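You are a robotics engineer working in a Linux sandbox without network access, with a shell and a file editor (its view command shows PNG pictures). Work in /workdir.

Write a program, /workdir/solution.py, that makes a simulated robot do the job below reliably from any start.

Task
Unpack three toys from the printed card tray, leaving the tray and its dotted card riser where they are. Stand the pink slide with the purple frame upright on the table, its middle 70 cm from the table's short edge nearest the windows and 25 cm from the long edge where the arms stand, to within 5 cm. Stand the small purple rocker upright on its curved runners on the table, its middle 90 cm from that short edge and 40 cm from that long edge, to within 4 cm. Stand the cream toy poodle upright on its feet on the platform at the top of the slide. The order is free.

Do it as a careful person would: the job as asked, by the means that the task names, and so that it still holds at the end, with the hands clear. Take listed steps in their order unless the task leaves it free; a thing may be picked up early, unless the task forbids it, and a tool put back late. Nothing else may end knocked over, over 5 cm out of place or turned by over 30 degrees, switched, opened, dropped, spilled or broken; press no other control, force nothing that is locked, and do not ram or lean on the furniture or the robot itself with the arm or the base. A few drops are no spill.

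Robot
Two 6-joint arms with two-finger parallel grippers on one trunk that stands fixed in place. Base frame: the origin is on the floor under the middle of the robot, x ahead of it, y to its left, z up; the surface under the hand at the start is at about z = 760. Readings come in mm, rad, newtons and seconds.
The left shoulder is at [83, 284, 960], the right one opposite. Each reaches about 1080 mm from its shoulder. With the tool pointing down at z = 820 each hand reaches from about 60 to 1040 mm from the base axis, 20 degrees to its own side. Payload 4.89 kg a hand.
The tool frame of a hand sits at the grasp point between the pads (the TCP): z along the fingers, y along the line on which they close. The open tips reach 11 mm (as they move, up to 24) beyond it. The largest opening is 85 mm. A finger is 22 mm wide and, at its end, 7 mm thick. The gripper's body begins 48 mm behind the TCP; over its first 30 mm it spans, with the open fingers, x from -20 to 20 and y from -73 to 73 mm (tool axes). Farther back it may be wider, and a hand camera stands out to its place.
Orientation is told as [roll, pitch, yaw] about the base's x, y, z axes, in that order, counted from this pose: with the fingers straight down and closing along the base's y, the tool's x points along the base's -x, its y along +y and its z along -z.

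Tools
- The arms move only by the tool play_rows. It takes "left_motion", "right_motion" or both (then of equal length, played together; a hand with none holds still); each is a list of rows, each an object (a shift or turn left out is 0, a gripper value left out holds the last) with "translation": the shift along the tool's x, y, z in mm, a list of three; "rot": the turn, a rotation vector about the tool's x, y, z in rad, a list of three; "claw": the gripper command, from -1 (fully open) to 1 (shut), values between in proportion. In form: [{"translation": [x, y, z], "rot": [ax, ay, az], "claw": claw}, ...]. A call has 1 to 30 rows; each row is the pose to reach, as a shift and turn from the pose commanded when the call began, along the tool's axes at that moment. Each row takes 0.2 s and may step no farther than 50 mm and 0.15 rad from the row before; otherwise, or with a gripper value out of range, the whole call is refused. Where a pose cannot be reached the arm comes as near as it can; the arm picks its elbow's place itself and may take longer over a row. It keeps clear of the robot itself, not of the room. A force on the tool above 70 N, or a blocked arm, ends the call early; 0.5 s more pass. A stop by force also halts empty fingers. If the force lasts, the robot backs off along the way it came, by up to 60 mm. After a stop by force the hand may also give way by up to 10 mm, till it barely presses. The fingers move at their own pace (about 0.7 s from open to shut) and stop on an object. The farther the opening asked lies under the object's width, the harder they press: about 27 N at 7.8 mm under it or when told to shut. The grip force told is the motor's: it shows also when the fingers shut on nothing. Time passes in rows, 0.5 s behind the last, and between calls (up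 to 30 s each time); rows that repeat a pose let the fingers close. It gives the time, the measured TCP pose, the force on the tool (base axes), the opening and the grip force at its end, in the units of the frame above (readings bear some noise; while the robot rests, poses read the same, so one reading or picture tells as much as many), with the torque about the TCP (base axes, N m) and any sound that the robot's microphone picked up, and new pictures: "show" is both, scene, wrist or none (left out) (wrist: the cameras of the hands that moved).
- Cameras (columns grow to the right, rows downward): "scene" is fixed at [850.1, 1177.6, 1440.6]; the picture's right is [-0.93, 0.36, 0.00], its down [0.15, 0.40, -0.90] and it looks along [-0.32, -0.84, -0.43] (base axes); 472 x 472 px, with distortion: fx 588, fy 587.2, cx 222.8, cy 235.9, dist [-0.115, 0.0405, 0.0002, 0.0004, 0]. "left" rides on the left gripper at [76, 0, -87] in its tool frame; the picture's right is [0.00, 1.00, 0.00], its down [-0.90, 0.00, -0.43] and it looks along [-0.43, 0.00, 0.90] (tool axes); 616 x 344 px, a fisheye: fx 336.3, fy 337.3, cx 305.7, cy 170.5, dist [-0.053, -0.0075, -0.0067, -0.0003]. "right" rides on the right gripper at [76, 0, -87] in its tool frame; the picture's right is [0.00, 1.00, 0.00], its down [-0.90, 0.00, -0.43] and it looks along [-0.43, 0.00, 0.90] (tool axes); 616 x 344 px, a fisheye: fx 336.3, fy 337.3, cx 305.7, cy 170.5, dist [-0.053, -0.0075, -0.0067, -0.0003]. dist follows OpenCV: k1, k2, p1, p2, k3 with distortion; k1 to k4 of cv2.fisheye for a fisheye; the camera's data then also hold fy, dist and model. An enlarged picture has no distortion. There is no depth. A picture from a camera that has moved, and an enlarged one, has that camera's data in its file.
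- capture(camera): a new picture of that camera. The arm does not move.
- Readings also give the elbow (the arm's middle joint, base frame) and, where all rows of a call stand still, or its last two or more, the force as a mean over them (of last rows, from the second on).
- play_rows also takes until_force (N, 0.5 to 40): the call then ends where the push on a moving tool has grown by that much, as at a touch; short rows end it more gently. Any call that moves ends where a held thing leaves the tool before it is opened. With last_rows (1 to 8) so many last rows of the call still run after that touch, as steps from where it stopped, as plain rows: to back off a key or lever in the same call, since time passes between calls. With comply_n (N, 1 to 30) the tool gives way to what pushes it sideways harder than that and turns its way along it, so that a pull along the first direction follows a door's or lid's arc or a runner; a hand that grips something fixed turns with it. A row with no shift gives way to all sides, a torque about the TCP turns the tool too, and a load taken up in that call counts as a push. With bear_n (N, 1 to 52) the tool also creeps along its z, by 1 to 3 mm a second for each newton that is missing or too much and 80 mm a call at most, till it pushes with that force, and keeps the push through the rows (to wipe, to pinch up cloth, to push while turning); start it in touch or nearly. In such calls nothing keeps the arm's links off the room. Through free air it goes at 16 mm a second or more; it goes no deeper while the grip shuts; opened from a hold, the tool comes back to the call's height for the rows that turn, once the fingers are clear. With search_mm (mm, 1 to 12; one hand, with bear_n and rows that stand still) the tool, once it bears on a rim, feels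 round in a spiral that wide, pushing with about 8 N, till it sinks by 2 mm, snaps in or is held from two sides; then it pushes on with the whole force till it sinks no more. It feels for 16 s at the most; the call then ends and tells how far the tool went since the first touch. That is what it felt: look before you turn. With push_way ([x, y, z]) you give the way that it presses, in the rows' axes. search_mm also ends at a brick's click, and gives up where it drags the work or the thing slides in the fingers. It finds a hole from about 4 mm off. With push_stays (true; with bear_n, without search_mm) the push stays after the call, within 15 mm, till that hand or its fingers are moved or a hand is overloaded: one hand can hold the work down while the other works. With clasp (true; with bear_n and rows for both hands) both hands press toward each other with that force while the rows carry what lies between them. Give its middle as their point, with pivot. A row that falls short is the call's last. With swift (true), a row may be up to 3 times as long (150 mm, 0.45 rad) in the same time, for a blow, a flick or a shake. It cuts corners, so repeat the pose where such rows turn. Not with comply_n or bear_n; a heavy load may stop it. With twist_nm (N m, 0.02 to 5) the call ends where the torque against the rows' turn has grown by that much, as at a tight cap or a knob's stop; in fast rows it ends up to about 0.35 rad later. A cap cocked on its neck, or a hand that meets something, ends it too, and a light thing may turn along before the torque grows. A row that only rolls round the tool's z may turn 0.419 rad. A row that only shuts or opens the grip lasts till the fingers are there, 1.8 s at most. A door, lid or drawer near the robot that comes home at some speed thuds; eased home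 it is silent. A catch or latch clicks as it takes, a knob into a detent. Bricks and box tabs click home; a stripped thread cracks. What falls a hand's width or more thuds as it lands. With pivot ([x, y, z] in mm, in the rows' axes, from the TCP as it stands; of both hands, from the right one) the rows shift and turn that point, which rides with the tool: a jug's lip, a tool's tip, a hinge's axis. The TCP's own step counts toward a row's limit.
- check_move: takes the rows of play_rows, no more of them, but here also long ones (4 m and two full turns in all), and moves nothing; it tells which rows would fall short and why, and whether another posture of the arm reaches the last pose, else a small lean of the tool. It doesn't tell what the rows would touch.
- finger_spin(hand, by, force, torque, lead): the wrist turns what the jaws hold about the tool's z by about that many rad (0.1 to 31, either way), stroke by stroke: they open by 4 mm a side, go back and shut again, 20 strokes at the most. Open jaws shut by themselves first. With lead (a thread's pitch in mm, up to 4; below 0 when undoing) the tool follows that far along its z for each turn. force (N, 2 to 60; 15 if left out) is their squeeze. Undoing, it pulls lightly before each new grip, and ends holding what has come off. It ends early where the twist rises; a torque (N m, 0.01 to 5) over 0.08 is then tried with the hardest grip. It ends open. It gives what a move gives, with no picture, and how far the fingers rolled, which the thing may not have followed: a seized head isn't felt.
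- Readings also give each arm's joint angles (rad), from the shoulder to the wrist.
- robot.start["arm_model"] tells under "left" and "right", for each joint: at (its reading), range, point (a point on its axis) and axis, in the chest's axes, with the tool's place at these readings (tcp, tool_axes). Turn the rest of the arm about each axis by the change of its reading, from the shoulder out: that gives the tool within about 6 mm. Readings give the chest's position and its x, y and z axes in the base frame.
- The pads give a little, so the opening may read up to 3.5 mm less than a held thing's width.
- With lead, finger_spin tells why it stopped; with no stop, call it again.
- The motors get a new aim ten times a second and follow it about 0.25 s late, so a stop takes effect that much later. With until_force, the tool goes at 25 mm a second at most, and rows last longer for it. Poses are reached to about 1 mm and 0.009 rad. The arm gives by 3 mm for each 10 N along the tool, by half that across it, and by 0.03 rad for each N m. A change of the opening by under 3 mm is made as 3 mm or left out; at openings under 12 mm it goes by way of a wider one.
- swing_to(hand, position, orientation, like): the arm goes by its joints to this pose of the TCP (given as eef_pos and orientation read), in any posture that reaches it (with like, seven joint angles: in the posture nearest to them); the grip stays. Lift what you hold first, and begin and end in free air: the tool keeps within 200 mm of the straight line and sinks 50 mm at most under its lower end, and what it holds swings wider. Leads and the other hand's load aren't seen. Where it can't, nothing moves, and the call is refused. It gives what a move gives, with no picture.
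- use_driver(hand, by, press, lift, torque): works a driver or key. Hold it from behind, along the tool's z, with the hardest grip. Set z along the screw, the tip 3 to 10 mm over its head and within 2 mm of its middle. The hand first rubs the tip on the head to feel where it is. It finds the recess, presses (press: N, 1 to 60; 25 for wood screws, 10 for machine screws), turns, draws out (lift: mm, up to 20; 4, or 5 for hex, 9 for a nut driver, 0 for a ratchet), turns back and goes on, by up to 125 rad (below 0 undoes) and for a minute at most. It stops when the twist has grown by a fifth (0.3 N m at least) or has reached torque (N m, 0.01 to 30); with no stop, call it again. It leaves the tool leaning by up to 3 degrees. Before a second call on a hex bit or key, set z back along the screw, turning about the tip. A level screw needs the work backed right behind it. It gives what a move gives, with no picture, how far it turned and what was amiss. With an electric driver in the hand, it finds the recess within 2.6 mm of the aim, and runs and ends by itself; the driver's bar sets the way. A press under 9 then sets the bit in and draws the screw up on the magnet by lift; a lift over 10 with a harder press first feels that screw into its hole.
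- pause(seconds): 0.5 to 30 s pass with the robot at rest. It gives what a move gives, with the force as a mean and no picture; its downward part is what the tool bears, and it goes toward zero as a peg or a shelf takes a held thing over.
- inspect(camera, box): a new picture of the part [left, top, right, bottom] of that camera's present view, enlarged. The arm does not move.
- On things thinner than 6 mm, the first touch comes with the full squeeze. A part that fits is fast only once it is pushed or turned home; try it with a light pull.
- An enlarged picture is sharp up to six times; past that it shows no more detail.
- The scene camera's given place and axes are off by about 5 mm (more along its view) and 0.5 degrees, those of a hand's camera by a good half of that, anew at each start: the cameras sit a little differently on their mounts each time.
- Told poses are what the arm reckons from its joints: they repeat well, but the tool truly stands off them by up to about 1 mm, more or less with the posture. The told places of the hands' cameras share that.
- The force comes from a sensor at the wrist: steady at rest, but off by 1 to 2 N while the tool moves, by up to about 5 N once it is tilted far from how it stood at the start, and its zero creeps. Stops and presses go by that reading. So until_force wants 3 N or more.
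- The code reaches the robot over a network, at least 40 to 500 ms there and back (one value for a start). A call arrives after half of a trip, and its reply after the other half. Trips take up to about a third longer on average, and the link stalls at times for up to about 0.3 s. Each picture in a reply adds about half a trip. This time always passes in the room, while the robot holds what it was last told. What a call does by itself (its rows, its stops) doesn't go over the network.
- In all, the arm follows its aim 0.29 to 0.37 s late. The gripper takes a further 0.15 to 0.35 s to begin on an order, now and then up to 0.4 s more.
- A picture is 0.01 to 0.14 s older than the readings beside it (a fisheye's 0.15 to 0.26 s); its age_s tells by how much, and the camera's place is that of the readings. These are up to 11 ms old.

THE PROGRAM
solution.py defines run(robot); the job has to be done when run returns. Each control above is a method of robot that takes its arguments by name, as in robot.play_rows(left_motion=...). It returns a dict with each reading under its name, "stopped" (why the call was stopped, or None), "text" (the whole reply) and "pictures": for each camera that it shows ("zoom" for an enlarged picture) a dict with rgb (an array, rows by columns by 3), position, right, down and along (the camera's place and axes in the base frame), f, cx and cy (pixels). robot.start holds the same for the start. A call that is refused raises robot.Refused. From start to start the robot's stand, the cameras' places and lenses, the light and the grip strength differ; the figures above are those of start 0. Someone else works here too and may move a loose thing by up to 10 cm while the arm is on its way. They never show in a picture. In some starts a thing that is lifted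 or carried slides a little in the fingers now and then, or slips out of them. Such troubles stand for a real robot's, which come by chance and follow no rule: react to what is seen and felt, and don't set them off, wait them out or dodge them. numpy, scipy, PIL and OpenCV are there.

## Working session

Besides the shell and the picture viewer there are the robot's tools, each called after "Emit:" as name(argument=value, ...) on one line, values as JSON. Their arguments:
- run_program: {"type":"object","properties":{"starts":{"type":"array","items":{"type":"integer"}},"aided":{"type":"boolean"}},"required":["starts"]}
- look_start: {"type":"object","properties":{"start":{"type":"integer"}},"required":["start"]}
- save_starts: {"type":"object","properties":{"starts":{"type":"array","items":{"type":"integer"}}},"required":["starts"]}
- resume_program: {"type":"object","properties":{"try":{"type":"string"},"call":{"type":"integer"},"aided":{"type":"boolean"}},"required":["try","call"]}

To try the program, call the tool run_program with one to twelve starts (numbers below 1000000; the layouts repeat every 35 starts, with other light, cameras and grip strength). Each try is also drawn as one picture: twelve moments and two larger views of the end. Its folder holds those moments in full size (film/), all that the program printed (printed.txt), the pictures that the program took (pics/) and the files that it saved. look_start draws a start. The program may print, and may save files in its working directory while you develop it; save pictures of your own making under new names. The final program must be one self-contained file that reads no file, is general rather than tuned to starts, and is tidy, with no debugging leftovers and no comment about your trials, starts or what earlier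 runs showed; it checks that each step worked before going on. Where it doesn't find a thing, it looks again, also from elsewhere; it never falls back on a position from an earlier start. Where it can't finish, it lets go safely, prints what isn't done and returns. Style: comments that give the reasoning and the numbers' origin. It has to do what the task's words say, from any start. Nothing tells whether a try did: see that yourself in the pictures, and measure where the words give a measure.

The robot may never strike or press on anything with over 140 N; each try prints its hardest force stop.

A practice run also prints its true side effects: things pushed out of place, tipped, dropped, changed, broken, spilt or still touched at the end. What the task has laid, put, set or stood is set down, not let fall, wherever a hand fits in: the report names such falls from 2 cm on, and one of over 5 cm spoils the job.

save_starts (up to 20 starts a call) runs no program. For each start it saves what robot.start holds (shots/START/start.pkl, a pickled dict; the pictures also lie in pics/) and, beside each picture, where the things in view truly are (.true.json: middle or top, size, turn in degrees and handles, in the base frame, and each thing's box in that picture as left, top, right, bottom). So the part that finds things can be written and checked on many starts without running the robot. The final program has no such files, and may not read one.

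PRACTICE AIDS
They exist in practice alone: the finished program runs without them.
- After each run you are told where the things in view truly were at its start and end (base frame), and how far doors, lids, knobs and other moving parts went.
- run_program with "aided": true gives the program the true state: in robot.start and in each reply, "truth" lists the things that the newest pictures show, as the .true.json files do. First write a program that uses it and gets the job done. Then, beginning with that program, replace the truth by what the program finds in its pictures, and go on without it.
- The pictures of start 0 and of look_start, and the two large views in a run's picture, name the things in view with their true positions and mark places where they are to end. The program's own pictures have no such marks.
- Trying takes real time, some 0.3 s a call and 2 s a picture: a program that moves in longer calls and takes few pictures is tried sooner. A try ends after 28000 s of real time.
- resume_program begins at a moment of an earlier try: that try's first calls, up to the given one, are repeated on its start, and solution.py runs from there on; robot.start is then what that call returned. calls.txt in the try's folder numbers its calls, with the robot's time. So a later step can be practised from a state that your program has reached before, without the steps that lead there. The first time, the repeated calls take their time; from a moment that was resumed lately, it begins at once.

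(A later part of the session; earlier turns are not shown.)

```bash
cd /workdir && cat src/p8.py; cat dev/hooks.py; cat dev/lg.sh
```

```text
# ---------------------------------------------------------------- the job

TOYS = (SLIDE, ROCKER, POODLE)     # the slide frees the way to the others, and carries the poodle
# Wide views as (eye, where it looks): the table's corner twice, the goals twice, the tray.
SURVEY = [((400, -480, 1280), (400, -480)), ((620, -620, 1230), (520, -680)), ((520, -150, 1250), (720, -150)),
          ((420, 50, 1250), (560, 200)), ((380, 130, 1280), (380, 130))]
ELSEWHERE = [np.array(shift) for shift in ((0, 0, 0), (-50, 60, -40), (40, -80, -60))]
# Turns of the hand for close views; the camera's tilt makes them views from different sides.
ROUNDS = [(-90, 0, 90, -45, 45, -135), (-135, -45, 45, 135, 0, -90), (-110, -20, 70, 20, -160, 160)]


def apart(toy, a, b):
    """How far a toy's middle has gone between two poses."""
    return np.linalg.norm(placed(a, toy.middle) - placed(b, toy.middle))


class Job:
    def __init__(self, robot):
        self.robot, self.arm, self.scene = robot, Arm(robot, 'right'), Scene()
        self.misses = Counter()                                    # failed holds, by toy and kind
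        self.fallen = set()                                        # to be set down anew, wherever they landed
        self.last_seen, self.unconfirmed, self.holding = {}, {}, None

    # ---- looking

    def go(self, goal, opening=85):
        """Take the empty hand to a pose, well above all that is known."""
        way = route(self.scene.relief(), self.arm.pose, goal, max(opening, self.arm.width), 50)
        if not (way and self.arm.may_go(way)):
            return False
        return self.arm.follow(way[:1]) and self.arm.follow(way[1:], opening=opening)

    def wide_views(self, stations, shift):
        views = []
        for eye, target in stations:
            along = unit(np.array([*target, TABLE_Z]) - eye)
            right = unit(cross(X, along))
            camera = eye + shift, np.stack([right, cross(along, right), along], axis=1)
            if self.go(compose(camera, inverse(self.arm.mount))):
                views.append(self.arm.view())
        return views

    def close_views(self, place, radius, yaws, count=3, distance=330):
        """Enlarged views with the fingers down, or leant toward the arm's foot where that is too far."""
        views, (eye, axes) = [], self.arm.mount
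        leans = [turn(unit(cross(UP, FOOT - place)) * np.radians(a)) for a in (0, 15, 30)]
        for yaw in yaws:
            tools = [(place - R @ (eye + distance * axes[:, 2]), R) for R in leans @ upright_tool(place, yaw)[1]]
            tools = [tool for tool in tools if joints_for(tool) is not None]
            if len(views) < count and tools and self.go(tools[0]):
                views.append(self.arm.view(place, radius))
        return views

    def park_left_arm(self):
        """One hand does the job; the other waits high up and out to its side."""
        left, park = Arm(self.robot, 'left'), upright_tool((250, 800, 1150), 70)
        if not left.follow([shifted(left.pose, max(park[0][2] - left.pose[0][2], 0) * UP), park]):
            print('The left arm did not get fully out of the way.')
        self.arm.reading = left.reading

    def survey(self):
        scene, arm, views = self.scene, self.arm, []
        for shift in ELSEWHERE:
            views = self.wide_views(SURVEY, shift)
            if len(views) < 4:
                continue
            scene.find_white(views[:3])
            if scene.find_corner(views[:2]) and scene.find_tray(views[-2:], views[-1].eye):
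                break
        else:
            raise Stuck("the table's corner or the tray was not found")
        toys_end = placed(scene.poses[TRAY], np.array([-100, 15, 30]))
        close = self.close_views(toys_end, 190, (-100, -35, 30, 95, -135, 0, 60), 4, 370)
        arm.mount = correct_mount(close, arm.mount)
        views = [View(v.picture, v.tool, v.width, arm.mount) for v in views + close]
        views, close = views[:-len(close)], views[-len(close):]
        scene.find_corner(views[:2])
        scene.find_tray(views[-2:], scene.middle(TRAY))
        for toy in TOYS:
            self.last_seen[toy] = toys_end
            for place in scene.blobs(toy, views[-2:], toys_end)[:3]:
                pose = scene.identify(toy, close, place)
                if pose is not None:
                    scene.poses[toy], self.last_seen[toy] = pose, placed(pose, toy.middle)
                    break
            else:
                self.locate(toy)
        scene.map_clutter(views)

    def examine(self, toy, place, yaws):
        views = self.close_views(place, toy.spread + 45, yaws)
        pose = self.scene.identify(toy, views, place)
        if pose is not None:
            self.scene.poses[toy], self.last_seen[toy] = pose, placed(pose, toy.middle)
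        return pose is not None

    def locate(self, toy):
        """Look where the toy should be; failing that, look round from above and try what has its colour."""
        scene, near, tried = self.scene, self.last_seen[toy], []
        if self.examine(toy, near, ROUNDS[0]):
            return True
        x, y = np.clip(near[:2], (330, -600), (560, 250))          # where the camera can look straight down
        for shift, yaws in zip(ELSEWHERE, ROUNDS[1:] + ROUNDS[:1]):
            stations = [((x, y - 80, 1230), near[:2]), ((x - 30, y + 40, 1250), near[:2])]
            views = self.wide_views(stations + (SURVEY if shift.any() else []), shift)
            places = scene.blobs(toy, views, near)
            for place in sorted(places, key=lambda p: sum(np.linalg.norm(p - other) < 45 for other in tried))[:4]:
                if self.examine(toy, place, yaws):
                    return True
                tried.append(place)                                # in the next round, new places come first
        scene.poses.pop(toy, None)
        return False

    def look_round(self, moved_toy):
        """A toy is not where it was left: whatever else is near may have been moved with it."""
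        scene = self.scene
        if scene.in_tray(scene.middle(moved_toy), 100):
            x, y, _ = scene.middle(TRAY)
            for shift in ELSEWHERE:
                views = self.wide_views([((x + 40, y - 200, 1250), (x + 40, y - 50)), ((x, y - 120, 1280), (x, y - 120))], shift)
                if scene.find_tray(views, scene.middle(TRAY)):
                    break
        for toy in TOYS:
            if toy is not moved_toy and np.linalg.norm(self.last_seen[toy] - scene.middle(moved_toy)) < 300:
                self.locate(toy)

    # ---- judging

    def in_place(self, toy):
        """Whether the toy, as last seen, stands as the task asks, with 12 mm of the tolerance left
        for what the cameras get wrong."""
        scene = self.scene
        if toy not in scene.poses or toy in self.fallen or toy is POODLE and not self.in_place(SLIDE):
            return False
        origin, R = scene.poses[toy]
        if toy is POODLE:
            off = placed(inverse(scene.poses[SLIDE]), origin) - PLATFORM
            return angle(R[:, 2], UP) < 15 and np.all(np.abs(off) < (20, 18, 8))
        return (angle(R[:, 2], UP) < 20 and abs(origin[2] - TABLE_Z) < 8
                and np.linalg.norm((scene.middle(toy) - scene.goal(toy))[:2]) < GOALS[toy][2] - 12)

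    def goals(self, toy):
        """The poses in which the toy may end.  The slide's chute does not point at the near edge,
        lest a poodle that slips go down it and off the table.  The poodle faces along the slide,
        so that the fingers that hold its nose and tail have room between the plates."""
        if toy is not POODLE:
            yaws = range(45, 316, 15) if toy is SLIDE else range(0, 360, 15)
            return [toy.resting(-UP, yaw, self.scene.goal(toy)) for yaw in yaws]
        return [compose(self.scene.poses[SLIDE], (PLATFORM, yawed(yaw))) for yaw in (0, 180) if self.in_place(SLIDE)]

    def may_move(self, toy):
        """The hand keeps off the table while it might run into a larger toy that it has lost sight
        of.  The poodle waits for the slide, unless it is on the slide or on the slide's goal."""
        scene, poodle = self.scene, self.last_seen[POODLE]
        if any(other not in scene.poses for other in TOYS[:TOYS.index(toy)]):
            return False
        if toy is ROCKER or self.in_place(SLIDE):
            return True
        hinders = not scene.in_tray(poodle) and (
            np.linalg.norm(poodle - scene.goal(SLIDE)) < 130
            or poodle[2] > TABLE_Z + 45 and np.linalg.norm(poodle - self.last_seen[SLIDE]) < 230)
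        return hinders == (toy is POODLE)

    # ---- handling

    def move(self, toy):
        """One pick and one set-down, to the goal or a stage nearer to it; False if there is no way."""
        scene, arm = self.scene, self.arm
        planner, relief = Planner(scene, toy, self.goals(toy)), scene.relief()
        for grasp, place in planner.moves(arm.mount, self.misses):
            tool, opening = compose(scene.poses[toy], grasp.tool), grasp.site.opening
            way_in, way_on = route(relief, arm.pose, backed(tool), opening, 40), planner.way(tool, grasp, place)
            if way_in and way_on and arm.may_go([*way_in, tool]) and arm.may_go([tool, *way_on]):
                if arm.follow(way_in, 30, opening) and self.pick(toy, grasp):
                    self.carry(planner, grasp, place, way_on)
                return True
        return False

    def pick(self, toy, grasp):
        scene, arm, site = self.scene, self.arm, grasp.site
        pose, start = scene.poses[toy], arm.pose
        # Someone may have moved it meanwhile.  Where a second look from above has shown that
        # nobody did, it was the close view that was poor.
        if toy not in self.unconfirmed or apart(toy, self.unconfirmed.pop(toy), pose) > 4:
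            seen = scene.confirm(toy, arm.view(scene.middle(toy), toy.radius + 30))
            if seen is None or apart(toy, seen, pose) > 7 or angle(seen[1] @ site.closing, pose[1] @ site.closing) > 10:
                self.unconfirmed[toy] = pose
                return False
        if arm.follow([compose(pose, grasp.tool)], 5, until_force=6):
            arm.grip(0)
            if abs(arm.width - site.width) < 4.5:                  # the pads give by up to 3.5 mm
                self.holding = site
                return True
            arm.grip(site.opening)
        self.misses[toy, kind(site)] += 1
        arm.follow([start], 15)
        return False

    def carry(self, planner, grasp, place, way):
        """Lift, go in short legs, and see after each how the toy sits in the fingers."""
        scene, arm, toy, site, width = self.scene, self.arm, planner.toy, grasp.site, self.arm.width
        self.fallen.add(toy)                                       # till it is felt to stand
        for legs in range(40):
            length = 6 if legs else 1
            went, way, held = arm.follow(way[:length], 20), way[length:], inverse(grasp.tool)
            scene.poses[toy] = compose(arm.pose, held)
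            if not went:
                arm.grip(0)                                        # fingers that have lost it take a while to shut
            if arm.width < site.width / 4:
                self.misses[toy, kind(site)] += 0.5
                self.last_seen[toy] = np.r_[scene.middle(toy)[:2], scene.support(scene.middle(toy)) + 20]
                self.holding = None
                del scene.poses[toy]
                return
            # In the hand's shade the poodle has no telling colour; but it cannot tilt unless the opening shrinks.
            seen = held if toy is POODLE else scene.in_hand(
                toy, arm.view() if toy is SLIDE else arm.view(scene.middle(toy), toy.radius + 35), held, site)
            astray = not went or abs(arm.width - width) > 3.5
            if astray or legs > 15:                                # settle for the nearest bare table
                planner.goals, width = [], arm.width
            if astray or seen is not held:
                grasp = grasp._replace(tool=inverse(seen))
                place, way = self.replan(planner, grasp)
            if not way and place is not None and scene.support(placed(place, toy.middle)) > TABLE_Z + 50:
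                hover = arm.pose
                if self.platform_stands(place) and (self.lower(toy, grasp, 8) or arm.width < site.width / 4):
                    break
                # The slide may now be anywhere within 10 cm: keep over all that and stand the poodle aside.
                arm.follow([hover], 15)
                anywhere = [*scene.middle(SLIDE)[:2], TABLE_Z + 138 - 200, 200]
                planner.goals, planner.relief = [], scene.relief(toy, anywhere)
                place, way = self.replan(planner, grasp)
            if not way:
                self.lower(toy, grasp, 30)
                break
        scene.poses[toy] = compose(arm.pose, inverse(grasp.tool))
        self.last_seen[toy] = scene.middle(toy)
        self.let_go()

    def replan(self, planner, grasp):
        """A new place and the way there.  If no rest suits the hold, the toy is put down as it hangs."""
        arm, toy = self.arm, planner.toy
        now = compose(arm.pose, inverse(grasp.tool))
        as_it_hangs = [shifted(now, (spot - placed(now, toy.middle)) * [1, 1, 0] - UP * (now[0][2] - TABLE_Z))
                       for spot in planner.free_spots()]
        fitting = (place for stage in planner.stages(now) for _, place in planner.placings(arm.pose, grasp, stage)[:4])
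        for place in itertools.chain(fitting, as_it_hangs):
            way = planner.way(arm.pose, grasp, place)
            if way and arm.may_go(way):
                return place, way
        return None, []

    def platform_stands(self, place):
        seen = self.scene.confirm(SLIDE, self.arm.view())
        return seen is not None and np.linalg.norm(placed(seen, PLATFORM) - place[0]) < 7

    def lower(self, toy, grasp, beyond):
        """Down till the toy bears on something, at most so far beyond where it should.  True if it
        does, still held, and no more than 16 mm early: a toy can slide that far in the fingers."""
        arm, start = self.arm, self.arm.pose
        drop = self.scene.relief(toy).room_for_balls(toy.at(compose(start, inverse(grasp.tool))))
        stands = (self.feel_down(drop + beyond) and start[0][2] - arm.pose[0][2] > drop - 16
                  and arm.width > grasp.site.width / 4 and 'left the tool' not in arm.reading['text'])
        if stands:
            self.fallen.discard(toy)
        return stands

    def feel_down(self, depth):
        """Rows of 1.5 mm keep the push at the touch near 10 N, in spite of the arm's lag."""
        return not self.arm.follow([shifted(self.arm.pose, -depth * UP)], 1.5, until_force=4)

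    def let_go(self):
        self.arm.grip(min(max(self.holding.opening, self.arm.width + 14), 85))
        self.holding = None
        self.arm.follow([backed(self.arm.pose)], 12)

    def bring(self, toy):
        """Look and move in turn till the toy is seen in place; True if nothing had to be done."""
        for attempt in range(7):
            before = self.last_seen[toy]
            if not self.locate(toy):
                return False
            if np.linalg.norm(self.last_seen[toy] - before) > 15:
                self.look_round(toy)
            if self.in_place(toy):
                return attempt == 0
            if not self.may_move(toy):
                return False
            if not self.move(toy):
                self.fallen.discard(toy)                           # nothing more can be done about that
                return False
        return False

    def work(self):
        self.park_left_arm()
        self.survey()
        # The last round only looks: it finds all three in place after the last touch.
        for _ in range(4):
            if all([self.bring(toy) for toy in TOYS]):
                return

    def leave(self):
        """Set down what the hand still holds, and go up out of the way."""
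        if self.holding:
            self.feel_down(self.arm.pose[0][2] - TABLE_Z)
            self.let_go()
        self.arm.follow([shifted(self.arm.pose, max(TABLE_Z + 300 - self.arm.pose[0][2], 0) * UP)])


def run(robot):
    job = Job(robot)
    for step in (job.work, job.leave):
        try:
            step()
        except (Stuck, robot.Refused) as trouble:
            print('Stopped:', trouble)
    undone = [toy.name for toy in TOYS if not job.in_place(toy)]
    print('Not in place: ' + ', '.join(undone) if undone else 'All three toys stand where they should.')


# ======================= DEV ONLY =======================
import pickle, time, traceback
LOG, VIEWS, TRUTH, CLOCK = [], [], {}, [0]
HT = {'slide': 138, 'rocker': 45, 'poodle': 38}
np.set_printoptions(precision=1, suppress=True, linewidth=200)
def log(*a): LOG.append('%6.1f ' % CLOCK[0] + ' '.join(str(x) for x in a))
def yaw_of(R): return round(np.degrees(np.arctan2(R[1, 0], R[0, 0])))
def versus(toy, pose):
    if pose is None: return 'NONE'
    c = placed(pose, UP * HT[toy.name] / 2); o = '%s y%d t%d' % (c.round().astype(int), yaw_of(pose[1]), angle(pose[1][:, 2], UP))
    t = TRUTH.get('toy ' + toy.name)
    if t: o += ' | err %s y%+d t%d/%d' % ((c - t['centre']).round().astype(int), (yaw_of(pose[1]) - t['yaw'] + 90) % 180 - 90, angle(pose[1][:, 2], UP), t['tilt'])
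    return o
class Spy:
    def __init__(s, robot): s.r, s.start, s.Refused, s.n = robot, robot.start, robot.Refused, 0
    def __getattr__(s, name):
        def call(**k):
            r = getattr(s.r, name)(**k); s.n += 1
            CLOCK[0] = r.get('clock', CLOCK[0])
            for t in r.get('truth') or []: TRUTH[t['name']] = t
            if r.get('stopped'): log('   #%d stop:' % s.n, r['stopped'][:60], 'F', r.get('right_wrist_force'), 'at', r.get('right_eef_pos'))
            if name == 'check_move' and 'fall short' in r['text']: log('   check:', r['text'][r['text'].find('fall short'):][:110].replace('\n', ' '))
            if name == 'play_rows':
                for l in r['text'].split('\n'):
                    if 'reach' in l or 'sound' in l.lower() or 'heard' in l: log('   #%d' % s.n, l[:130])
            return r
        return call
COST = [0]
def wrap(cls, name, after):
    f = getattr(cls, name)
    def g(self, *a, **k):
        t0 = time.process_time(); r = f(self, *a, **k); after(self, r, time.process_time() - t0, *a); return r
    setattr(cls, name, g)
def keep(arm, v, dt, *a):
    v.no = len(VIEWS); p = dict(v.picture); p['rgb'] = cv2.imencode('.png', p['rgb'])[1]
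    VIEWS.append(dict(picture=p, tool=v.tool, width=v.width, mount=arm.mount, clock=CLOCK[0],
                      truth={n: t for n, t in TRUTH.items() if n.startswith(('toy', 'dotted', 'printed'))}))
CALLS = []
def note(kind, sc, toy, views, *extra):
    CALLS.append(dict(kind=kind, toy=toy.name, views=[getattr(v, 'no', None) for v in views], poses={t.name: p for t, p in sc.poses.items()}, white=sc.white, extra=extra))
    return '@%d' % (len(CALLS) - 1)
_refine = refine
def refine(*a, **k):
    r = _refine(*a, **k); COST[0] = r[1]; return r
def site_no(toy, site): return ([id(s) for s in toy.sites] + [id(site)]).index(id(site))
wrap(Arm, 'view', keep)
wrap(Arm, 'grip', lambda s, r, dt, w: log('  grip', w, '->', s.width, s.reading['right_grip_force'], 'z', s.pose[0][2]))
wrap(Scene, 'identify', lambda s, r, dt, toy, views, place: log(' identify', note('identify', s, toy, views, place), toy.name, len(views), 'c%.2f' % COST[0], versus(toy, r) if r is not None else 'NONE at %s' % place))
wrap(Scene, 'confirm', lambda s, r, dt, toy, view: log(' confirm', note('confirm', s, toy, [view]), toy.name, 'c%.2f' % COST[0], versus(toy, r)))
wrap(Scene, 'in_hand', lambda s, r, dt, toy, view, held, site: log('  in_hand', note('in_hand', s, toy, [view], held, tuple(site)), 'same' if r is held else 'CHANGED', 'w', view.width, versus(toy, compose(view.tool, r))))
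wrap(Scene, 'find_corner', lambda s, r, dt, *a: log('corner', r and (s.corner[0], round(np.degrees(np.arctan2(s.corner[1][1, 0], s.corner[1][0, 0])), 1))))
wrap(Scene, 'find_tray', lambda s, r, dt, *a: log('tray', r, [(s.poses[t][0][:2], yaw_of(s.poses[t][1]), TRUTH.get(n, {}).get('centre')) for t, n in ((TRAY, 'printed card tray'), (RISER, 'dotted card riser')) if t in s.poses]))
wrap(Job, 'pick', lambda s, r, dt, toy, g: log('PICK', toy.name, 'site', site_no(toy, g.site), 'w%.1f' % g.site.width, 'y', (g.site.closing * 10).round(), 'z', (g.tool[1][:, 2] * 10).round(), 'x', (g.tool[1][:, 0] * 10).round(), 'c%.1f' % g.cost, r))
wrap(Job, 'move', lambda s, r, dt, toy: r or log('NO MOVE', toy.name))
wrap(Job, 'replan', lambda s, r, dt, pl, g: log('  replan', versus(pl.toy, r[0]).split('|')[0]))
wrap(Job, 'lower', lambda s, r, dt, toy, g, b: log('SET', toy.name, r, versus(toy, compose(s.arm.pose, inverse(g.tool))).split('|')[0]))
wrap(Job, 'go', lambda s, r, dt, goal, *a: r or log('   no go', goal[0], yaw_of(-goal[1])))
_run, _init, JOB = run, Job.__init__, []
def init(s, robot): _init(s, robot); JOB.append(s)
Job.__init__ = init
def run(robot):
    try: _run(Spy(robot))
    except Exception: log(traceback.format_exc()); print(traceback.format_exc()[-700:])
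    log('end cpu %.0f' % time.process_time())
    open('log.txt', 'w').write('\n'.join(LOG) + '\n')
    pickle.dump(dict(views=VIEWS, calls=CALLS, clutter=JOB[0].scene.clutter), open('rec.pkl', 'wb'))
#!/bin/bash
# lg.sh runprefix : condensed logs
for d in /workdir/runs/$1*; do echo "== $(basename $d)"; grep -v -E "no go|check:|  grip [1-9]|corner|^ *[0-9.]+ tray True" $d/log.txt | sed -E 's/stop: stopped in row [0-9]+ \(right hand\): the force on the tool changed?/touch/; s/  +/ /g' | cut -c1-${2:-130}; done
```

Emit:
run_program(starts=[300,301,302,303,304,305], aided=false)

```text
start 300: the program ran to its end; ended at 481 s after 254 calls; force stops 0; side effects: none; picture: runs/023_start300/film.png
truly, at the start (base frame, mm): toy rocker middle [260.0, 70.0, 809.0], turned 72.0 degrees; marble table centre top [680.0, 60.0, 760.0], turned 90.0 degrees; toy slide middle [388.0, 98.0, 794.0], turned 72.0 degrees; marble table window end top [600.0, -480.0, 760.0], turned 90.0 degrees; toy poodle middle [278.0, 136.0, 811.0], turned -80.0 degrees; slide platform top [390.0, 161.0, 794.0], turned 72.0 degrees; cut plastic tie middle [511.0, 321.0, 765.0], turned 90.0 degrees; tray front flap middle [513.0, 169.0, 771.0], turned to 14.0 degrees (shut 0.0, open 85.0); tray front tab middle [573.0, 402.0, 774.0], turned to 38.0 degrees (shut 0.0, open 85.0); cut plastic tie middle [429.0, 324.0, 765.0], turned 90.0 degrees; cut plastic tie middle [418.0, 297.0, 765.0], turned 90.0 degrees; cut plastic tie middle [423.0, 359.0, 765.0], turned 90.0 degrees; cut plastic tie middle [443.0, 390.0, 765.0], turned 90.0 degrees; tray side flap middle [450.0, 450.0, 792.0], turned to 41.0 degrees (shut 0.0, open 85.0); big doll head middle [746.0, 322.0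, 775.0], turned to -0.0 degrees (shut 0.0, open 50.0); printed card tray middle [377.0, 203.0, 808.0], turned 72.0 degrees
truly, at the end (base frame, mm): toy rocker middle [643.0, -44.0, 783.0], turned 60.0 degrees; marble table centre top [680.0, 60.0, 760.0], turned 90.0 degrees; toy slide middle [492.0, -248.0, 829.0], turned 45.0 degrees; marble table window end top [600.0, -480.0, 760.0], turned 90.0 degrees; toy poodle middle [535.0, -205.0, 865.0], turned -135.0 degrees; slide platform top [535.0, -205.0, 847.0], turned 45.0 degrees; blue dress doll head middle [623.0, -450.0, 774.0], turned to 0.9 degrees (shut 0.0, open 50.0); blue dress doll left arm middle [659.0, -434.0, 769.0], turned to -18.9 degrees (shut 0.0, open 170.0); blue dress doll left hair lock middle [643.0, -436.0, 762.0], turned to 0.0 degrees (shut 0.0, open 80.0); blue dress doll left hair lock end middle [663.0, -430.0, 763.0], turned to -0.0 degrees (shut 0.0, open 130.0); blue dress doll left leg middle [697.0, -442.0, 784.0], turned to 37.0 degrees (shut 0.0, open 90.0); blue dress doll middle [660.0, -450.0, 773.0], turned 90.0 degrees; blue dress doll right leg middle [696.0, -458.0, 785.0], turned to 39.0 degrees (shut 0.0, open 90.0); blue dress doll right arm middle [659.0, -466.0, 769.0], turned to -18.7 degrees (shut 0.0, open 170.0); blue dress doll right hair lock middle [643.0, -470.0, 762.0], turned to -0.0 degrees (shut 0.0, open 80.0); blue dress doll right hair lock end middle [665.0, -484.0, 763.0], turned to 0.0 degrees (shut 0.0, open 130.0)
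truly, parts that move: tray front flap turns from 0 (shut) to 85 (open) degrees: 14 at the start, 14 to 14 on the way, 14 at the end; tray front tab turns from 0 (shut) to 85 (open) degrees: 38 at the start, 38 to 38 on the way, 38 at the end; tray side flap turns from 0 (shut) to 85 (open) degrees: 41 at the start, 41 to 41 on the way, 41 at the end; big doll head turns from 0 (shut) to 50 (open) degrees: -0 at the start, -0 to -0 on the way, -0 at the end; blue dress doll head turns from 0 (shut) to 50 (open) degrees: 0.9 at the start, 0.9 to 0.9 on the way, 0.9 at the end; blue dress doll left arm turns from 0 (shut) to 170 (open) degrees: -18.9 at the start, -18.9 to -18.9 on the way, -18.9 at the end; blue dress doll left hair lock turns from 0 (shut) to 80 (open) degrees: 0 at the start, 0 to 0 on the way, 0 at the end; blue dress doll left hair lock end turns from 0 (shut) to 130 (open) degrees: -0 at the start, -0 to -0 on the way, -0 at the end
All three toys stand where they should.

start 301: the program ran to its end; ended at 465 s after 256 calls; force stops 0; side effects: none; picture: runs/023_start301/film.png
truly, at the start (base frame, mm): toy rocker middle [310.0, 70.0, 809.0], turned 72.0 degrees; marble table centre top [730.0, 60.0, 760.0], turned 90.0 degrees; toy slide middle [438.0, 98.0, 794.0], turned 72.0 degrees; marble table window end top [650.0, -480.0, 760.0], turned 90.0 degrees; toy poodle middle [328.0, 136.0, 811.0], turned -80.0 degrees; slide platform top [440.0, 161.0, 794.0], turned 72.0 degrees; cut plastic tie middle [468.0, 297.0, 765.0], turned 90.0 degrees; cut plastic tie middle [479.0, 324.0, 765.0], turned 90.0 degrees; printed card tray middle [427.0, 203.0, 808.0], turned 72.0 degrees; tray front flap middle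 [563.0, 169.0, 771.0], turned to 14.0 degrees (shut 0.0, open 85.0); cut plastic tie middle [473.0, 359.0, 765.0], turned 90.0 degrees; cut plastic tie middle [493.0, 390.0, 765.0], turned 90.0 degrees; tray side flap middle [500.0, 450.0, 792.0], turned to 41.0 degrees (shut 0.0, open 85.0); cut plastic tie middle [399.0, 370.0, 765.0], turned 90.0 degrees; tray corner tab middle [364.0, 474.0, 817.0], turned to 30.0 degrees (shut 0.0, open 85.0); tray front tab middle [623.0, 402.0, 774.0], turned to 38.0 degrees (shut 0.0, open 85.0)
truly, at the end (base frame, mm): toy rocker middle [696.0, -48.0, 783.0], turned 61.0 degrees; marble table centre top [730.0, 60.0, 760.0], turned 90.0 degrees; toy slide middle [546.0, -251.0, 829.0], turned 135.0 degrees; marble table window end top [650.0, -480.0, 760.0], turned 90.0 degrees; toy poodle middle [501.0, -210.0, 865.0], turned -44.0 degrees; slide platform top [503.0, -209.0, 847.0], turned 135.0 degrees; blue dress doll head middle [673.0, -450.0, 774.0], turned to 0.9 degrees (shut 0.0, open 50.0); blue dress doll left hair lock middle [693.0, -436.0, 762.0], turned to 0.0 degrees (shut 0.0, open 80.0); blue dress doll left arm middle [709.0, -434.0, 769.0], turned to -18.9 degrees (shut 0.0, open 170.0); blue dress doll left hair lock end middle [713.0, -430.0, 763.0], turned to -0.0 degrees (shut 0.0, open 130.0); blue dress doll middle [710.0, -450.0, 773.0], turned 90.0 degrees; blue dress doll right hair lock middle [693.0, -470.0, 762.0], turned to -0.0 degrees (shut 0.0, open 80.0); blue dress doll left leg middle [747.0, -442.0, 784.0], turned to 37.0 degrees (shut 0.0, open 90.0); blue dress doll right arm middle [709.0, -466.0, 769.0], turned to -18.7 degrees (shut 0.0, open 170.0); blue dress doll right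 leg middle [746.0, -458.0, 785.0], turned to 39.0 degrees (shut 0.0, open 90.0); blue dress doll right hair lock end middle [715.0, -484.0, 763.0], turned to 0.0 degrees (shut 0.0, open 130.0)
truly, parts that move: tray front flap turns from 0 (shut) to 85 (open) degrees: 14 at the start, 14 to 14 on the way, 14 at the end; tray side flap turns from 0 (shut) to 85 (open) degrees: 41 at the start, 41 to 41.1 on the way, 41.1 at the end; tray corner tab turns from 0 (shut) to 85 (open) degrees: 30 at the start, 30 to 30 on the way, 30 at the end; tray front tab turns from 0 (shut) to 85 (open) degrees: 38 at the start, 38 to 38 on the way, 38 at the end; blue dress doll head turns from 0 (shut) to 50 (open) degrees: 0.9 at the start, 0.9 to 0.9 on the way, 0.9 at the end; blue dress doll left arm turns from 0 (shut) to 170 (open) degrees: -18.9 at the start, -18.9 to -18.9 on the way, -18.9 at the end; blue dress doll left leg turns from 0 (shut) to 90 (open) degrees: 37 at the start, 37 to 37 on the way, 37 at the end; blue dress doll left hair lock end turns from 0 (shut) to 130 (open) degrees: -0 at the start, -0 to -0 on the way, -0 at the end
All three toys stand where they should.

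start 302: the program ran to its end; ended at 762 s after 378 calls; force stops 0; side effects: none; picture: runs/023_start302/film.png
truly, at the start (base frame, mm): toy rocker middle [360.0, 120.0, 809.0], turned 72.0 degrees; marble table centre top [780.0, 110.0, 760.0], turned 90.0 degrees; toy slide middle [488.0, 148.0, 794.0], turned 72.0 degrees; marble table window end top [700.0, -430.0, 760.0], turned 90.0 degrees; toy poodle middle [378.0, 186.0, 811.0], turned -80.0 degrees; slide platform top [490.0, 211.0, 794.0], turned 72.0 degrees; cut plastic tie middle [529.0, 374.0, 765.0], turned 90.0 degrees; cut plastic tie middle [518.0, 347.0, 765.0], turned 90.0 degrees; cut plastic tie middle [523.0, 409.0, 765.0], turned 90.0 degrees; cut plastic tie middle [449.0, 420.0, 765.0], turned 90.0 degrees; tray side flap middle [550.0, 500.0, 792.0], turned to 41.0 degrees (shut 0.0, open 85.0); cut plastic tie middle [543.0, 440.0, 765.0], turned 90.0 degrees; tray corner tab middle [414.0, 524.0, 817.0], turned to 30.0 degrees (shut 0.0, open 85.0); printed card tray middle [477.0, 253.0, 808.0], turned 72.0 degrees; tray front flap middle [613.0, 219.0, 771.0], turned to 14.0 degrees (shut 0.0, open 85.0); tray front tab middle [673.0, 452.0, 774.0], turned to 38.0 degrees (shut 0.0, open 85.0)
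truly, at the end (base frame, mm): toy rocker middle [753.0, -4.0, 783.0], turned 31.0 degrees; marble table centre top [780.0, 110.0, 760.0], turned 90.0 degrees; toy slide middle [599.0, -205.0, 829.0], turned 45.0 degrees; marble table window end top [700.0, -430.0, 760.0], turned 90.0 degrees; toy poodle middle [645.0, -155.0, 865.0], turned -137.0 degrees; slide platform top [642.0, -162.0, 847.0], turned 45.0 degrees; blue dress doll head middle [723.0, -400.0, 774.0], turned to 0.9 degrees (shut 0.0, open 50.0); blue dress doll left arm middle [759.0, -384.0, 769.0], turned to -18.9 degrees (shut 0.0, open 170.0); blue dress doll left hair lock middle [743.0, -386.0, 762.0], turned to 0.0 degrees (shut 0.0, open 80.0); blue dress doll left leg middle [797.0, -392.0, 784.0], turned to 37.0 degrees (shut 0.0, open 90.0); blue dress doll left hair lock end middle [763.0, -380.0, 763.0], turned to -0.0 degrees (shut 0.0, open 130.0); blue dress doll middle [760.0, -400.0, 773.0], turned 90.0 degrees; blue dress doll right leg middle [796.0, -408.0, 785.0], turned to 39.0 degrees (shut 0.0, open 90.0); blue dress doll right arm middle [759.0, -416.0, 769.0], turned to -18.7 degrees (shut 0.0, open 170.0); blue dress doll right hair lock middle [743.0, -420.0, 762.0], turned to -0.0 degrees (shut 0.0, open 80.0); blue dress doll right hair lock end middle [765.0, -434.0, 763.0], turned to 0.0 degrees (shut 0.0, open 130.0)
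truly, parts that move: tray side flap turns from 0 (shut) to 85 (open) degrees: 41 at the start, 41 to 41.1 on the way, 41.1 at the end; tray corner tab turns from 0 (shut) to 85 (open) degrees: 30 at the start, 30 to 30 on the way, 30 at the end; tray front flap turns from 0 (shut) to 85 (open) degrees: 14 at the start, 14 to 14 on the way, 14 at the end; tray front tab turns from 0 (shut) to 85 (open) degrees: 38 at the start, 38 to 38 on the way, 38 at the end; blue dress doll head turns from 0 (shut) to 50 (open) degrees: 0.9 at the start, 0.9 to 0.9 on the way, 0.9 at the end; blue dress doll right hair lock end turns from 0 (shut) to 130 (open) degrees: 0 at the start, 0 to 0 on the way, 0 at the end; blue dress doll right hair lock turns from 0 (shut) to 80 (open) degrees: -0 at the start, -0 to -0 on the way, -0 at the end; blue dress doll right leg turns from 0 (shut) to 90 (open) degrees: 39 at the start, 39 to 39 on the way, 39 at the end
All three toys stand where they should.

start 303: the program ran to its end; ended at 447 s after 257 calls; force stops 0; side effects: none; picture: runs/023_start303/film.png
truly, at the start (base frame, mm): toy rocker middle [310.0, 120.0, 809.0], turned 72.0 degrees; marble table centre top [730.0, 110.0, 760.0], turned 90.0 degrees; toy slide middle [438.0, 148.0, 794.0], turned 72.0 degrees; marble table window end top [650.0, -430.0, 760.0], turned 90.0 degrees; toy poodle middle [328.0, 186.0, 811.0], turned -80.0 degrees; slide platform top [440.0, 211.0, 794.0], turned 72.0 degrees; tray front flap middle [563.0, 219.0, 771.0], turned to 14.0 degrees (shut 0.0, open 85.0); cut plastic tie middle [468.0, 347.0, 765.0], turned 90.0 degrees; cut plastic tie middle [479.0, 374.0, 765.0], turned 90.0 degrees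; cut plastic tie middle [473.0, 409.0, 765.0], turned 90.0 degrees; tray front tab middle [623.0, 452.0, 774.0], turned to 38.0 degrees (shut 0.0, open 85.0); cut plastic tie middle [493.0, 440.0, 765.0], turned 90.0 degrees; printed card tray middle [427.0, 253.0, 808.0], turned 72.0 degrees; tray side flap middle [500.0, 500.0, 792.0], turned to 41.0 degrees (shut 0.0, open 85.0); cut plastic tie middle [399.0, 420.0, 765.0], turned 90.0 degrees; big doll head middle [796.0, 372.0, 775.0], turned to -0.0 degrees (shut 0.0, open 50.0)
truly, at the end (base frame, mm): toy rocker middle [696.0, 2.0, 783.0], turned 45.0 degrees; marble table centre top [730.0, 110.0, 760.0], turned 90.0 degrees; toy slide middle [546.0, -200.0, 829.0], turned 45.0 degrees; marble table window end top [650.0, -430.0, 760.0], turned 90.0 degrees; toy poodle middle [588.0, -155.0, 865.0], turned -135.0 degrees; slide platform top [589.0, -157.0, 847.0], turned 45.0 degrees; blue dress doll head middle [673.0, -400.0, 774.0], turned to 0.9 degrees (shut 0.0, open 50.0); blue dress doll left arm middle [709.0, -384.0, 769.0], turned to -18.9 degrees (shut 0.0, open 170.0); blue dress doll left hair lock middle [693.0, -386.0, 762.0], turned to 0.0 degrees (shut 0.0, open 80.0); blue dress doll left hair lock end middle [713.0, -380.0, 763.0], turned to -0.0 degrees (shut 0.0, open 130.0); blue dress doll left leg middle [747.0, -392.0, 784.0], turned to 37.0 degrees (shut 0.0, open 90.0); blue dress doll middle [710.0, -400.0, 773.0], turned 90.0 degrees; blue dress doll right leg middle [746.0, -408.0, 785.0], turned to 39.0 degrees (shut 0.0, open 90.0); blue dress doll right arm middle [709.0, -416.0, 769.0], turned to -18.7 degrees (shut 0.0, open 170.0); blue dress doll right hair lock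 middle [693.0, -420.0, 762.0], turned to -0.0 degrees (shut 0.0, open 80.0); blue dress doll right hair lock end middle [715.0, -434.0, 763.0], turned to 0.0 degrees (shut 0.0, open 130.0)
truly, parts that move: tray front flap turns from 0 (shut) to 85 (open) degrees: 14 at the start, 14 to 14 on the way, 14 at the end; tray front tab turns from 0 (shut) to 85 (open) degrees: 38 at the start, 38 to 38 on the way, 38 at the end; tray side flap turns from 0 (shut) to 85 (open) degrees: 41 at the start, 41 to 41.1 on the way, 41.1 at the end; big doll head turns from 0 (shut) to 50 (open) degrees: -0 at the start, -0 to -0 on the way, -0 at the end; blue dress doll head turns from 0 (shut) to 50 (open) degrees: 0.9 at the start, 0.9 to 0.9 on the way, 0.9 at the end; tray corner tab turns from 0 (shut) to 85 (open) degrees: 30 at the start, 30 to 30 on the way, 30 at the end; blue dress doll left arm turns from 0 (shut) to 170 (open) degrees: -18.9 at the start, -18.9 to -18.9 on the way, -18.9 at the end; surface spray bottle trigger turns from 0 (shut) to 20 (open) degrees: -0 at the start, -0 to -0 on the way, -0 at the end
All three toys stand where they should.

start 304: the program ran to its end; ended at 557 s after 254 calls; force stops 0; side effects: none; picture: runs/023_start304/film.png
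truly, at the start (base frame, mm): toy rocker middle [260.0, 70.0, 809.0], turned 72.0 degrees; marble table centre top [680.0, 60.0, 760.0], turned 90.0 degrees; toy slide middle [388.0, 98.0, 794.0], turned 72.0 degrees; marble table window end top [600.0, -480.0, 760.0], turned 90.0 degrees; toy poodle middle [278.0, 136.0, 811.0], turned -80.0 degrees; slide platform top [390.0, 161.0, 794.0], turned 72.0 degrees; blue dress doll left leg middle [697.0, -442.0, 784.0], turned to 37.0 degrees (shut 0.0, open 90.0); blue dress doll left arm middle [659.0, -434.0, 769.0], turned to -18.9 degrees (shut 0.0, open 170.0); blue dress doll left hair lock end middle [663.0, -430.0, 763.0], turned to -0.0 degrees (shut 0.0, open 130.0); blue dress doll head middle [623.0, -450.0, 774.0], turned to 0.9 degrees (shut 0.0, open 50.0); blue dress doll left hair lock middle [643.0, -436.0, 762.0], turned to 0.0 degrees (shut 0.0, open 80.0); blue dress doll middle [660.0, -450.0, 773.0], turned 90.0 degrees; blue dress doll right leg middle [696.0, -458.0, 785.0], turned to 39.0 degrees (shut 0.0, open 90.0); cut plastic tie middle [511.0, 321.0, 765.0], turned 90.0 degrees; tray front tab middle [573.0, 402.0, 774.0], turned to 38.0 degrees (shut 0.0, open 85.0); blue dress doll right arm middle [659.0, -466.0, 769.0], turned to -18.7 degrees (shut 0.0, open 170.0)
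truly, at the end (base frame, mm): toy rocker middle [648.0, -50.0, 783.0], turned 60.0 degrees; marble table centre top [680.0, 60.0, 760.0], turned 90.0 degrees; toy slide middle [497.0, -252.0, 829.0], turned 45.0 degrees; marble table window end top [600.0, -480.0, 760.0], turned 90.0 degrees; toy poodle middle [540.0, -210.0, 865.0], turned -135.0 degrees; slide platform top [540.0, -209.0, 847.0], turned 45.0 degrees; blue dress doll head middle [623.0, -450.0, 774.0], turned to 0.9 degrees (shut 0.0, open 50.0); blue dress doll left arm middle [659.0, -434.0, 769.0], turned to -18.9 degrees (shut 0.0, open 170.0); blue dress doll left hair lock middle [643.0, -436.0, 762.0], turned to 0.0 degrees (shut 0.0, open 80.0); blue dress doll left hair lock end middle [663.0, -430.0, 763.0], turned to -0.0 degrees (shut 0.0, open 130.0); blue dress doll left leg middle [697.0, -442.0, 784.0], turned to 37.0 degrees (shut 0.0, open 90.0); blue dress doll middle [660.0, -450.0, 773.0], turned 90.0 degrees; blue dress doll right leg middle [696.0, -458.0, 785.0], turned to 39.0 degrees (shut 0.0, open 90.0); blue dress doll right arm middle [659.0, -466.0, 769.0], turned to -18.7 degrees (shut 0.0, open 170.0); blue dress doll right hair lock middle [643.0, -470.0, 762.0], turned to -0.0 degrees (shut 0.0, open 80.0); blue dress doll right hair lock end middle [665.0, -484.0, 763.0], turned to 0.0 degrees (shut 0.0, open 130.0)
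truly, parts that move: blue dress doll left leg turns from 0 (shut) to 90 (open) degrees: 37 at the start, 37 to 37 on the way, 37 at the end; blue dress doll left arm turns from 0 (shut) to 170 (open) degrees: -18.9 at the start, -18.9 to -18.9 on the way, -18.9 at the end; blue dress doll left hair lock end turns from 0 (shut) to 130 (open) degrees: -0 at the start, -0 to -0 on the way, -0 at the end; blue dress doll head turns from 0 (shut) to 50 (open) degrees: 0.9 at the start, 0.9 to 0.9 on the way, 0.9 at the end; blue dress doll left hair lock turns from 0 (shut) to 80 (open) degrees: 0 at the start, 0 to 0 on the way, 0 at the end; blue dress doll right leg turns from 0 (shut) to 90 (open) degrees: 39 at the start, 39 to 39 on the way, 39 at the end; tray front tab turns from 0 (shut) to 85 (open) degrees: 38 at the start, 38 to 38 on the way, 38 at the end; blue dress doll right arm turns from 0 (shut) to 170 (open) degrees: -18.7 at the start, -18.7 to -18.7 on the way, -18.7 at the end
All three toys stand where they should.

start 305: the program ran to its end; ended at 437 s after 254 calls; force stops 0; side effects: none; picture: runs/023_start305/film.png
truly, at the start (base frame, mm): toy rocker middle [310.0, 70.0, 809.0], turned 72.0 degrees; marble table centre top [730.0, 60.0, 760.0], turned 90.0 degrees; toy slide middle [438.0, 98.0, 794.0], turned 72.0 degrees; marble table window end top [650.0, -480.0, 760.0], turned 90.0 degrees; toy poodle middle [328.0, 136.0, 811.0], turned -80.0 degrees; slide platform top [440.0, 161.0, 794.0], turned 72.0 degrees; tray front flap middle [563.0, 169.0, 771.0], turned to 14.0 degrees (shut 0.0, open 85.0); cut plastic tie middle [468.0, 297.0, 765.0], turned 90.0 degrees; cut plastic tie middle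 [479.0, 324.0, 765.0], turned 90.0 degrees; cut plastic tie middle [473.0, 359.0, 765.0], turned 90.0 degrees; tray front tab middle [623.0, 402.0, 774.0], turned to 38.0 degrees (shut 0.0, open 85.0); cut plastic tie middle [493.0, 390.0, 765.0], turned 90.0 degrees; tray side flap middle [500.0, 450.0, 792.0], turned to 41.0 degrees (shut 0.0, open 85.0); printed card tray middle [427.0, 203.0, 808.0], turned 72.0 degrees; cut plastic tie middle [399.0, 370.0, 765.0], turned 90.0 degrees; tray corner tab middle [364.0, 474.0, 817.0], turned to 30.0 degrees (shut 0.0, open 85.0)
truly, at the end (base frame, mm): toy rocker middle [695.0, -52.0, 783.0], turned 61.0 degrees; marble table centre top [730.0, 60.0, 760.0], turned 90.0 degrees; toy slide middle [545.0, -255.0, 829.0], turned 45.0 degrees; marble table window end top [650.0, -480.0, 760.0], turned 90.0 degrees; toy poodle middle [587.0, -212.0, 865.0], turned -134.0 degrees; slide platform top [588.0, -212.0, 847.0], turned 45.0 degrees; blue dress doll head middle [673.0, -450.0, 774.0], turned to 0.9 degrees (shut 0.0, open 50.0); blue dress doll left arm middle [709.0, -434.0, 769.0], turned to -18.9 degrees (shut 0.0, open 170.0); blue dress doll left hair lock middle [693.0, -436.0, 762.0], turned to 0.0 degrees (shut 0.0, open 80.0); blue dress doll left hair lock end middle [713.0, -430.0, 763.0], turned to -0.0 degrees (shut 0.0, open 130.0); blue dress doll left leg middle [747.0, -442.0, 784.0], turned to 37.0 degrees (shut 0.0, open 90.0); blue dress doll middle [710.0, -450.0, 773.0], turned 90.0 degrees; blue dress doll right leg middle [746.0, -458.0, 785.0], turned to 39.0 degrees (shut 0.0, open 90.0); blue dress doll right arm middle [709.0, -466.0, 769.0], turned to -18.7 degrees (shut 0.0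, open 170.0); blue dress doll right hair lock middle [693.0, -470.0, 762.0], turned to -0.0 degrees (shut 0.0, open 80.0); blue dress doll right hair lock end middle [715.0, -484.0, 763.0], turned to 0.0 degrees (shut 0.0, open 130.0)
truly, parts that move: tray front flap turns from 0 (shut) to 85 (open) degrees: 14 at the start, 14 to 14 on the way, 14 at the end; tray front tab turns from 0 (shut) to 85 (open) degrees: 38 at the start, 38 to 38 on the way, 38 at the end; tray side flap turns from 0 (shut) to 85 (open) degrees: 41 at the start, 41 to 41.2 on the way, 41.2 at the end; tray corner tab turns from 0 (shut) to 85 (open) degrees: 30 at the start, 30 to 30 on the way, 30 at the end; blue dress doll head turns from 0 (shut) to 50 (open) degrees: 0.9 at the start, 0.9 to 0.9 on the way, 0.9 at the end; blue dress doll left arm turns from 0 (shut) to 170 (open) degrees: -18.9 at the start, -18.9 to -18.9 on the way, -18.9 at the end; blue dress doll left hair lock turns from 0 (shut) to 80 (open) degrees: 0 at the start, 0 to 0 on the way, 0 at the end; blue dress doll left hair lock end turns from 0 (shut) to 130 (open) degrees: -0 at the start, -0 to -0 on the way, -0 at the end
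All three toys stand where they should.
```

```bash
cd /workdir && dev/lg.sh 023_start302 150; for s in 300 301 303 304 305; do echo "== $s"; grep -E "CHANGED|replan|False|NONE|NO MOVE|end cpu" runs/023_start$s/log.txt | cut -c1-150; done
```

```text
== 023_start302
 56.6 identify @0 slide 4 c0.32 [489 150 794] y72 t89
 56.6 identify @1 rocker 4 c0.11 [360 121 810] y72 t89
 56.6 identify @2 poodle 4 c0.10 [378 188 811] y100 t0
 96.1 identify @3 slide 3 c0.31 [488 150 794] y72 t90
 106.7 confirm @4 slide c0.36 [493 150 794] y76 t90
 112.5 grip 0 -> 65.1 34.1 z 819.8
 112.5 PICK slide site 0 w65.0 y [10. 0. 0.] z [ 0. 9. -5.] x [-0. 5. 9.] c0.0 True
 114.2 in_hand @5 same w 65.1 [488 150 847] y72 t90
 117.5 in_hand @6 same w 65.1 [589 114 866] y72 t90
 121.2 in_hand @7 same w 65.1 [711 72 846] y73 t90
 124.2 in_hand @8 same w 65.1 [680 -7 860] y72 t66
 127.1 in_hand @9 same w 65.1 [654 -81 864] y70 t42
 130.0 in_hand @10 same w 65.1 [ 624 -152 869] y60 t18
 132.7 in_hand @11 same w 65.1 [ 600 -203 867] y45 t0
 140.9 #75 touch F [-1.0, 0.5, -0.6] at [663.6, -176.8, 817.6]
 140.9 SET slide True [ 600 -204 830] y45 t0
 169.4 identify @12 slide 3 c0.37 [ 600 -203 829] y44 t0
 198.3 identify @13 rocker 3 c0.12 [360 121 810] y72 t90
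 204.8 confirm @14 rocker c0.12 [360 121 810] y72 t90
 210.0 grip 0 -> 25.5 35.4 z 822.2
 210.0 PICK rocker site 0 w25.3 y [ 0. 0. 10.] z [ 0. 10. 0.] x [-10. 0. 0.] c0.0 True
 211.5 in_hand @15 same w 25.5 [361 122 840] y73 t89
 215.4 in_hand @16 same w 25.5 [499 146 810] y72 t90
 219.1 in_hand @17 same w 25.5 [631 99 810] y72 t90
 222.2 in_hand @18 same w 25.5 [671 6 797] y60 t89
 226.8 #119 touch F [0.0, -0.1, 0.9] at [679.9, 1.3, 790.2]
 226.8 SET rocker True [672 6 778] y60 t89
 260.3 identify @19 rocker 3 c0.10 [672 5 778] y60 t89
 272.5 confirm @20 rocker c1.13 NONE
 272.5 PICK rocker site 1 w42.4 y [10. 0. 0.] z [ 0. 8. -6.] x [-0. 6. 8.] c0.7 False
 295.6 identify @21 rocker 3 c1.34 [607 1 778] y60 t89
 332.9 identify @22 slide 3 c0.37 [ 600 -203 829] y44 t0
 361.5 identify @23 poodle 3 c0.21 [378 188 811] y99 t0
 373.2 confirm @24 rocker c0.15 [608 0 778] y60 t89
 379.2 grip 0 -> 42.9 34.4 z 794.2
 379.2 PICK rocker site 1 w42.4 y [10. 0. 0.] z [ 0. 9. -5.] x [-0. 5. 9.] c0.9 True
 380.6 in_hand @25 same w 42.9 [607 1 795] y60 t90
 383.5 in_hand @26 same w 42.9 [642 -4 801] y59 t66
 386.4 in_hand @27 same w 42.9 [676 -6 803] y55 t43
 389.3 in_hand @28 same w 42.9 [711 -7 802] y45 t20
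 392.2 in_hand @29 same w 42.9 [752 -5 799] y30 t0
 396.3 #204 touch F [-1.2, 0.6, 0.1] at [759.9, -19.0, 804.6]
 396.3 SET rocker True [752 -5 783] y30 t0
 423.6 identify @30 rocker 3 c0.09 [753 -3 782] y31 t0
 451.6 identify @31 poodle 3 c0.22 [378 188 811] y99 t0
 462.1 confirm @32 poodle c0.44 [379 187 811] y95 t0
 468.3 grip 0 -> 46.0 34.4 z 825.4
 468.3 PICK poodle site 0 w46.0 y [10. 0. 0.] z [ 0. -0. -10.] x [ 0. 10. -0.] c0.4 True
 481.7 confirm @33 slide c0.33 [ 602 -205 829] y46 t0
 492.2 #248 touch F [0.0, -0.7, 1.1] at [644.2, -161.5, 880.0]
 492.2 SET poodle True [ 644 -161 866] y44 t0
 517.0 identify @34 poodle 3 c0.35 [ 646 -162 866] y45 t0
 551.2 identify @35 slide 3 c0.41 [ 601 -203 829] y44 t0
 582.8 identify @36 rocker 3 c0.10 [753 -3 782] y31 t0
 616.6 identify @37 poodle 3 c0.34 [ 647 -162 869] y37 t16
 625.8 confirm @38 poodle c0.23 [ 647 -159 869] y39 t16
 631.8 grip 0 -> 44.9 33.4 z 882.7
 631.8 PICK poodle site 0 w46.0 y [10. 0. 0.] z [ 0. -0. -10.] x [ 0. 10. -0.] c0.4 True
 635.2 confirm @39 slide c0.37 [ 603 -205 829] y46 t0
 638.7 #318 touch F [0.9, -0.8, 1.0] at [644.5, -161.5, 886.6]
 638.7 SET poodle True [ 645 -162 872] y44 t0
 663.5 identify @40 poodle 3 c0.40 [ 647 -154 866] y44 t0
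 697.6 identify @41 slide 3 c0.39 [ 600 -204 829] y44 t0
 725.7 identify @42 rocker 3 c0.09 [753 -3 782] y31 t0
 759.7 identify @43 poodle 3 c0.41 [ 647 -154 866] y44 t0
 762.3 end cpu 41
== 300
 481.1 end cpu 30
== 301
 465.1 end cpu 30
== 303
 446.7 end cpu 30
== 304
 556.9 end cpu 30
== 305
 437.4 end cpu 29
```

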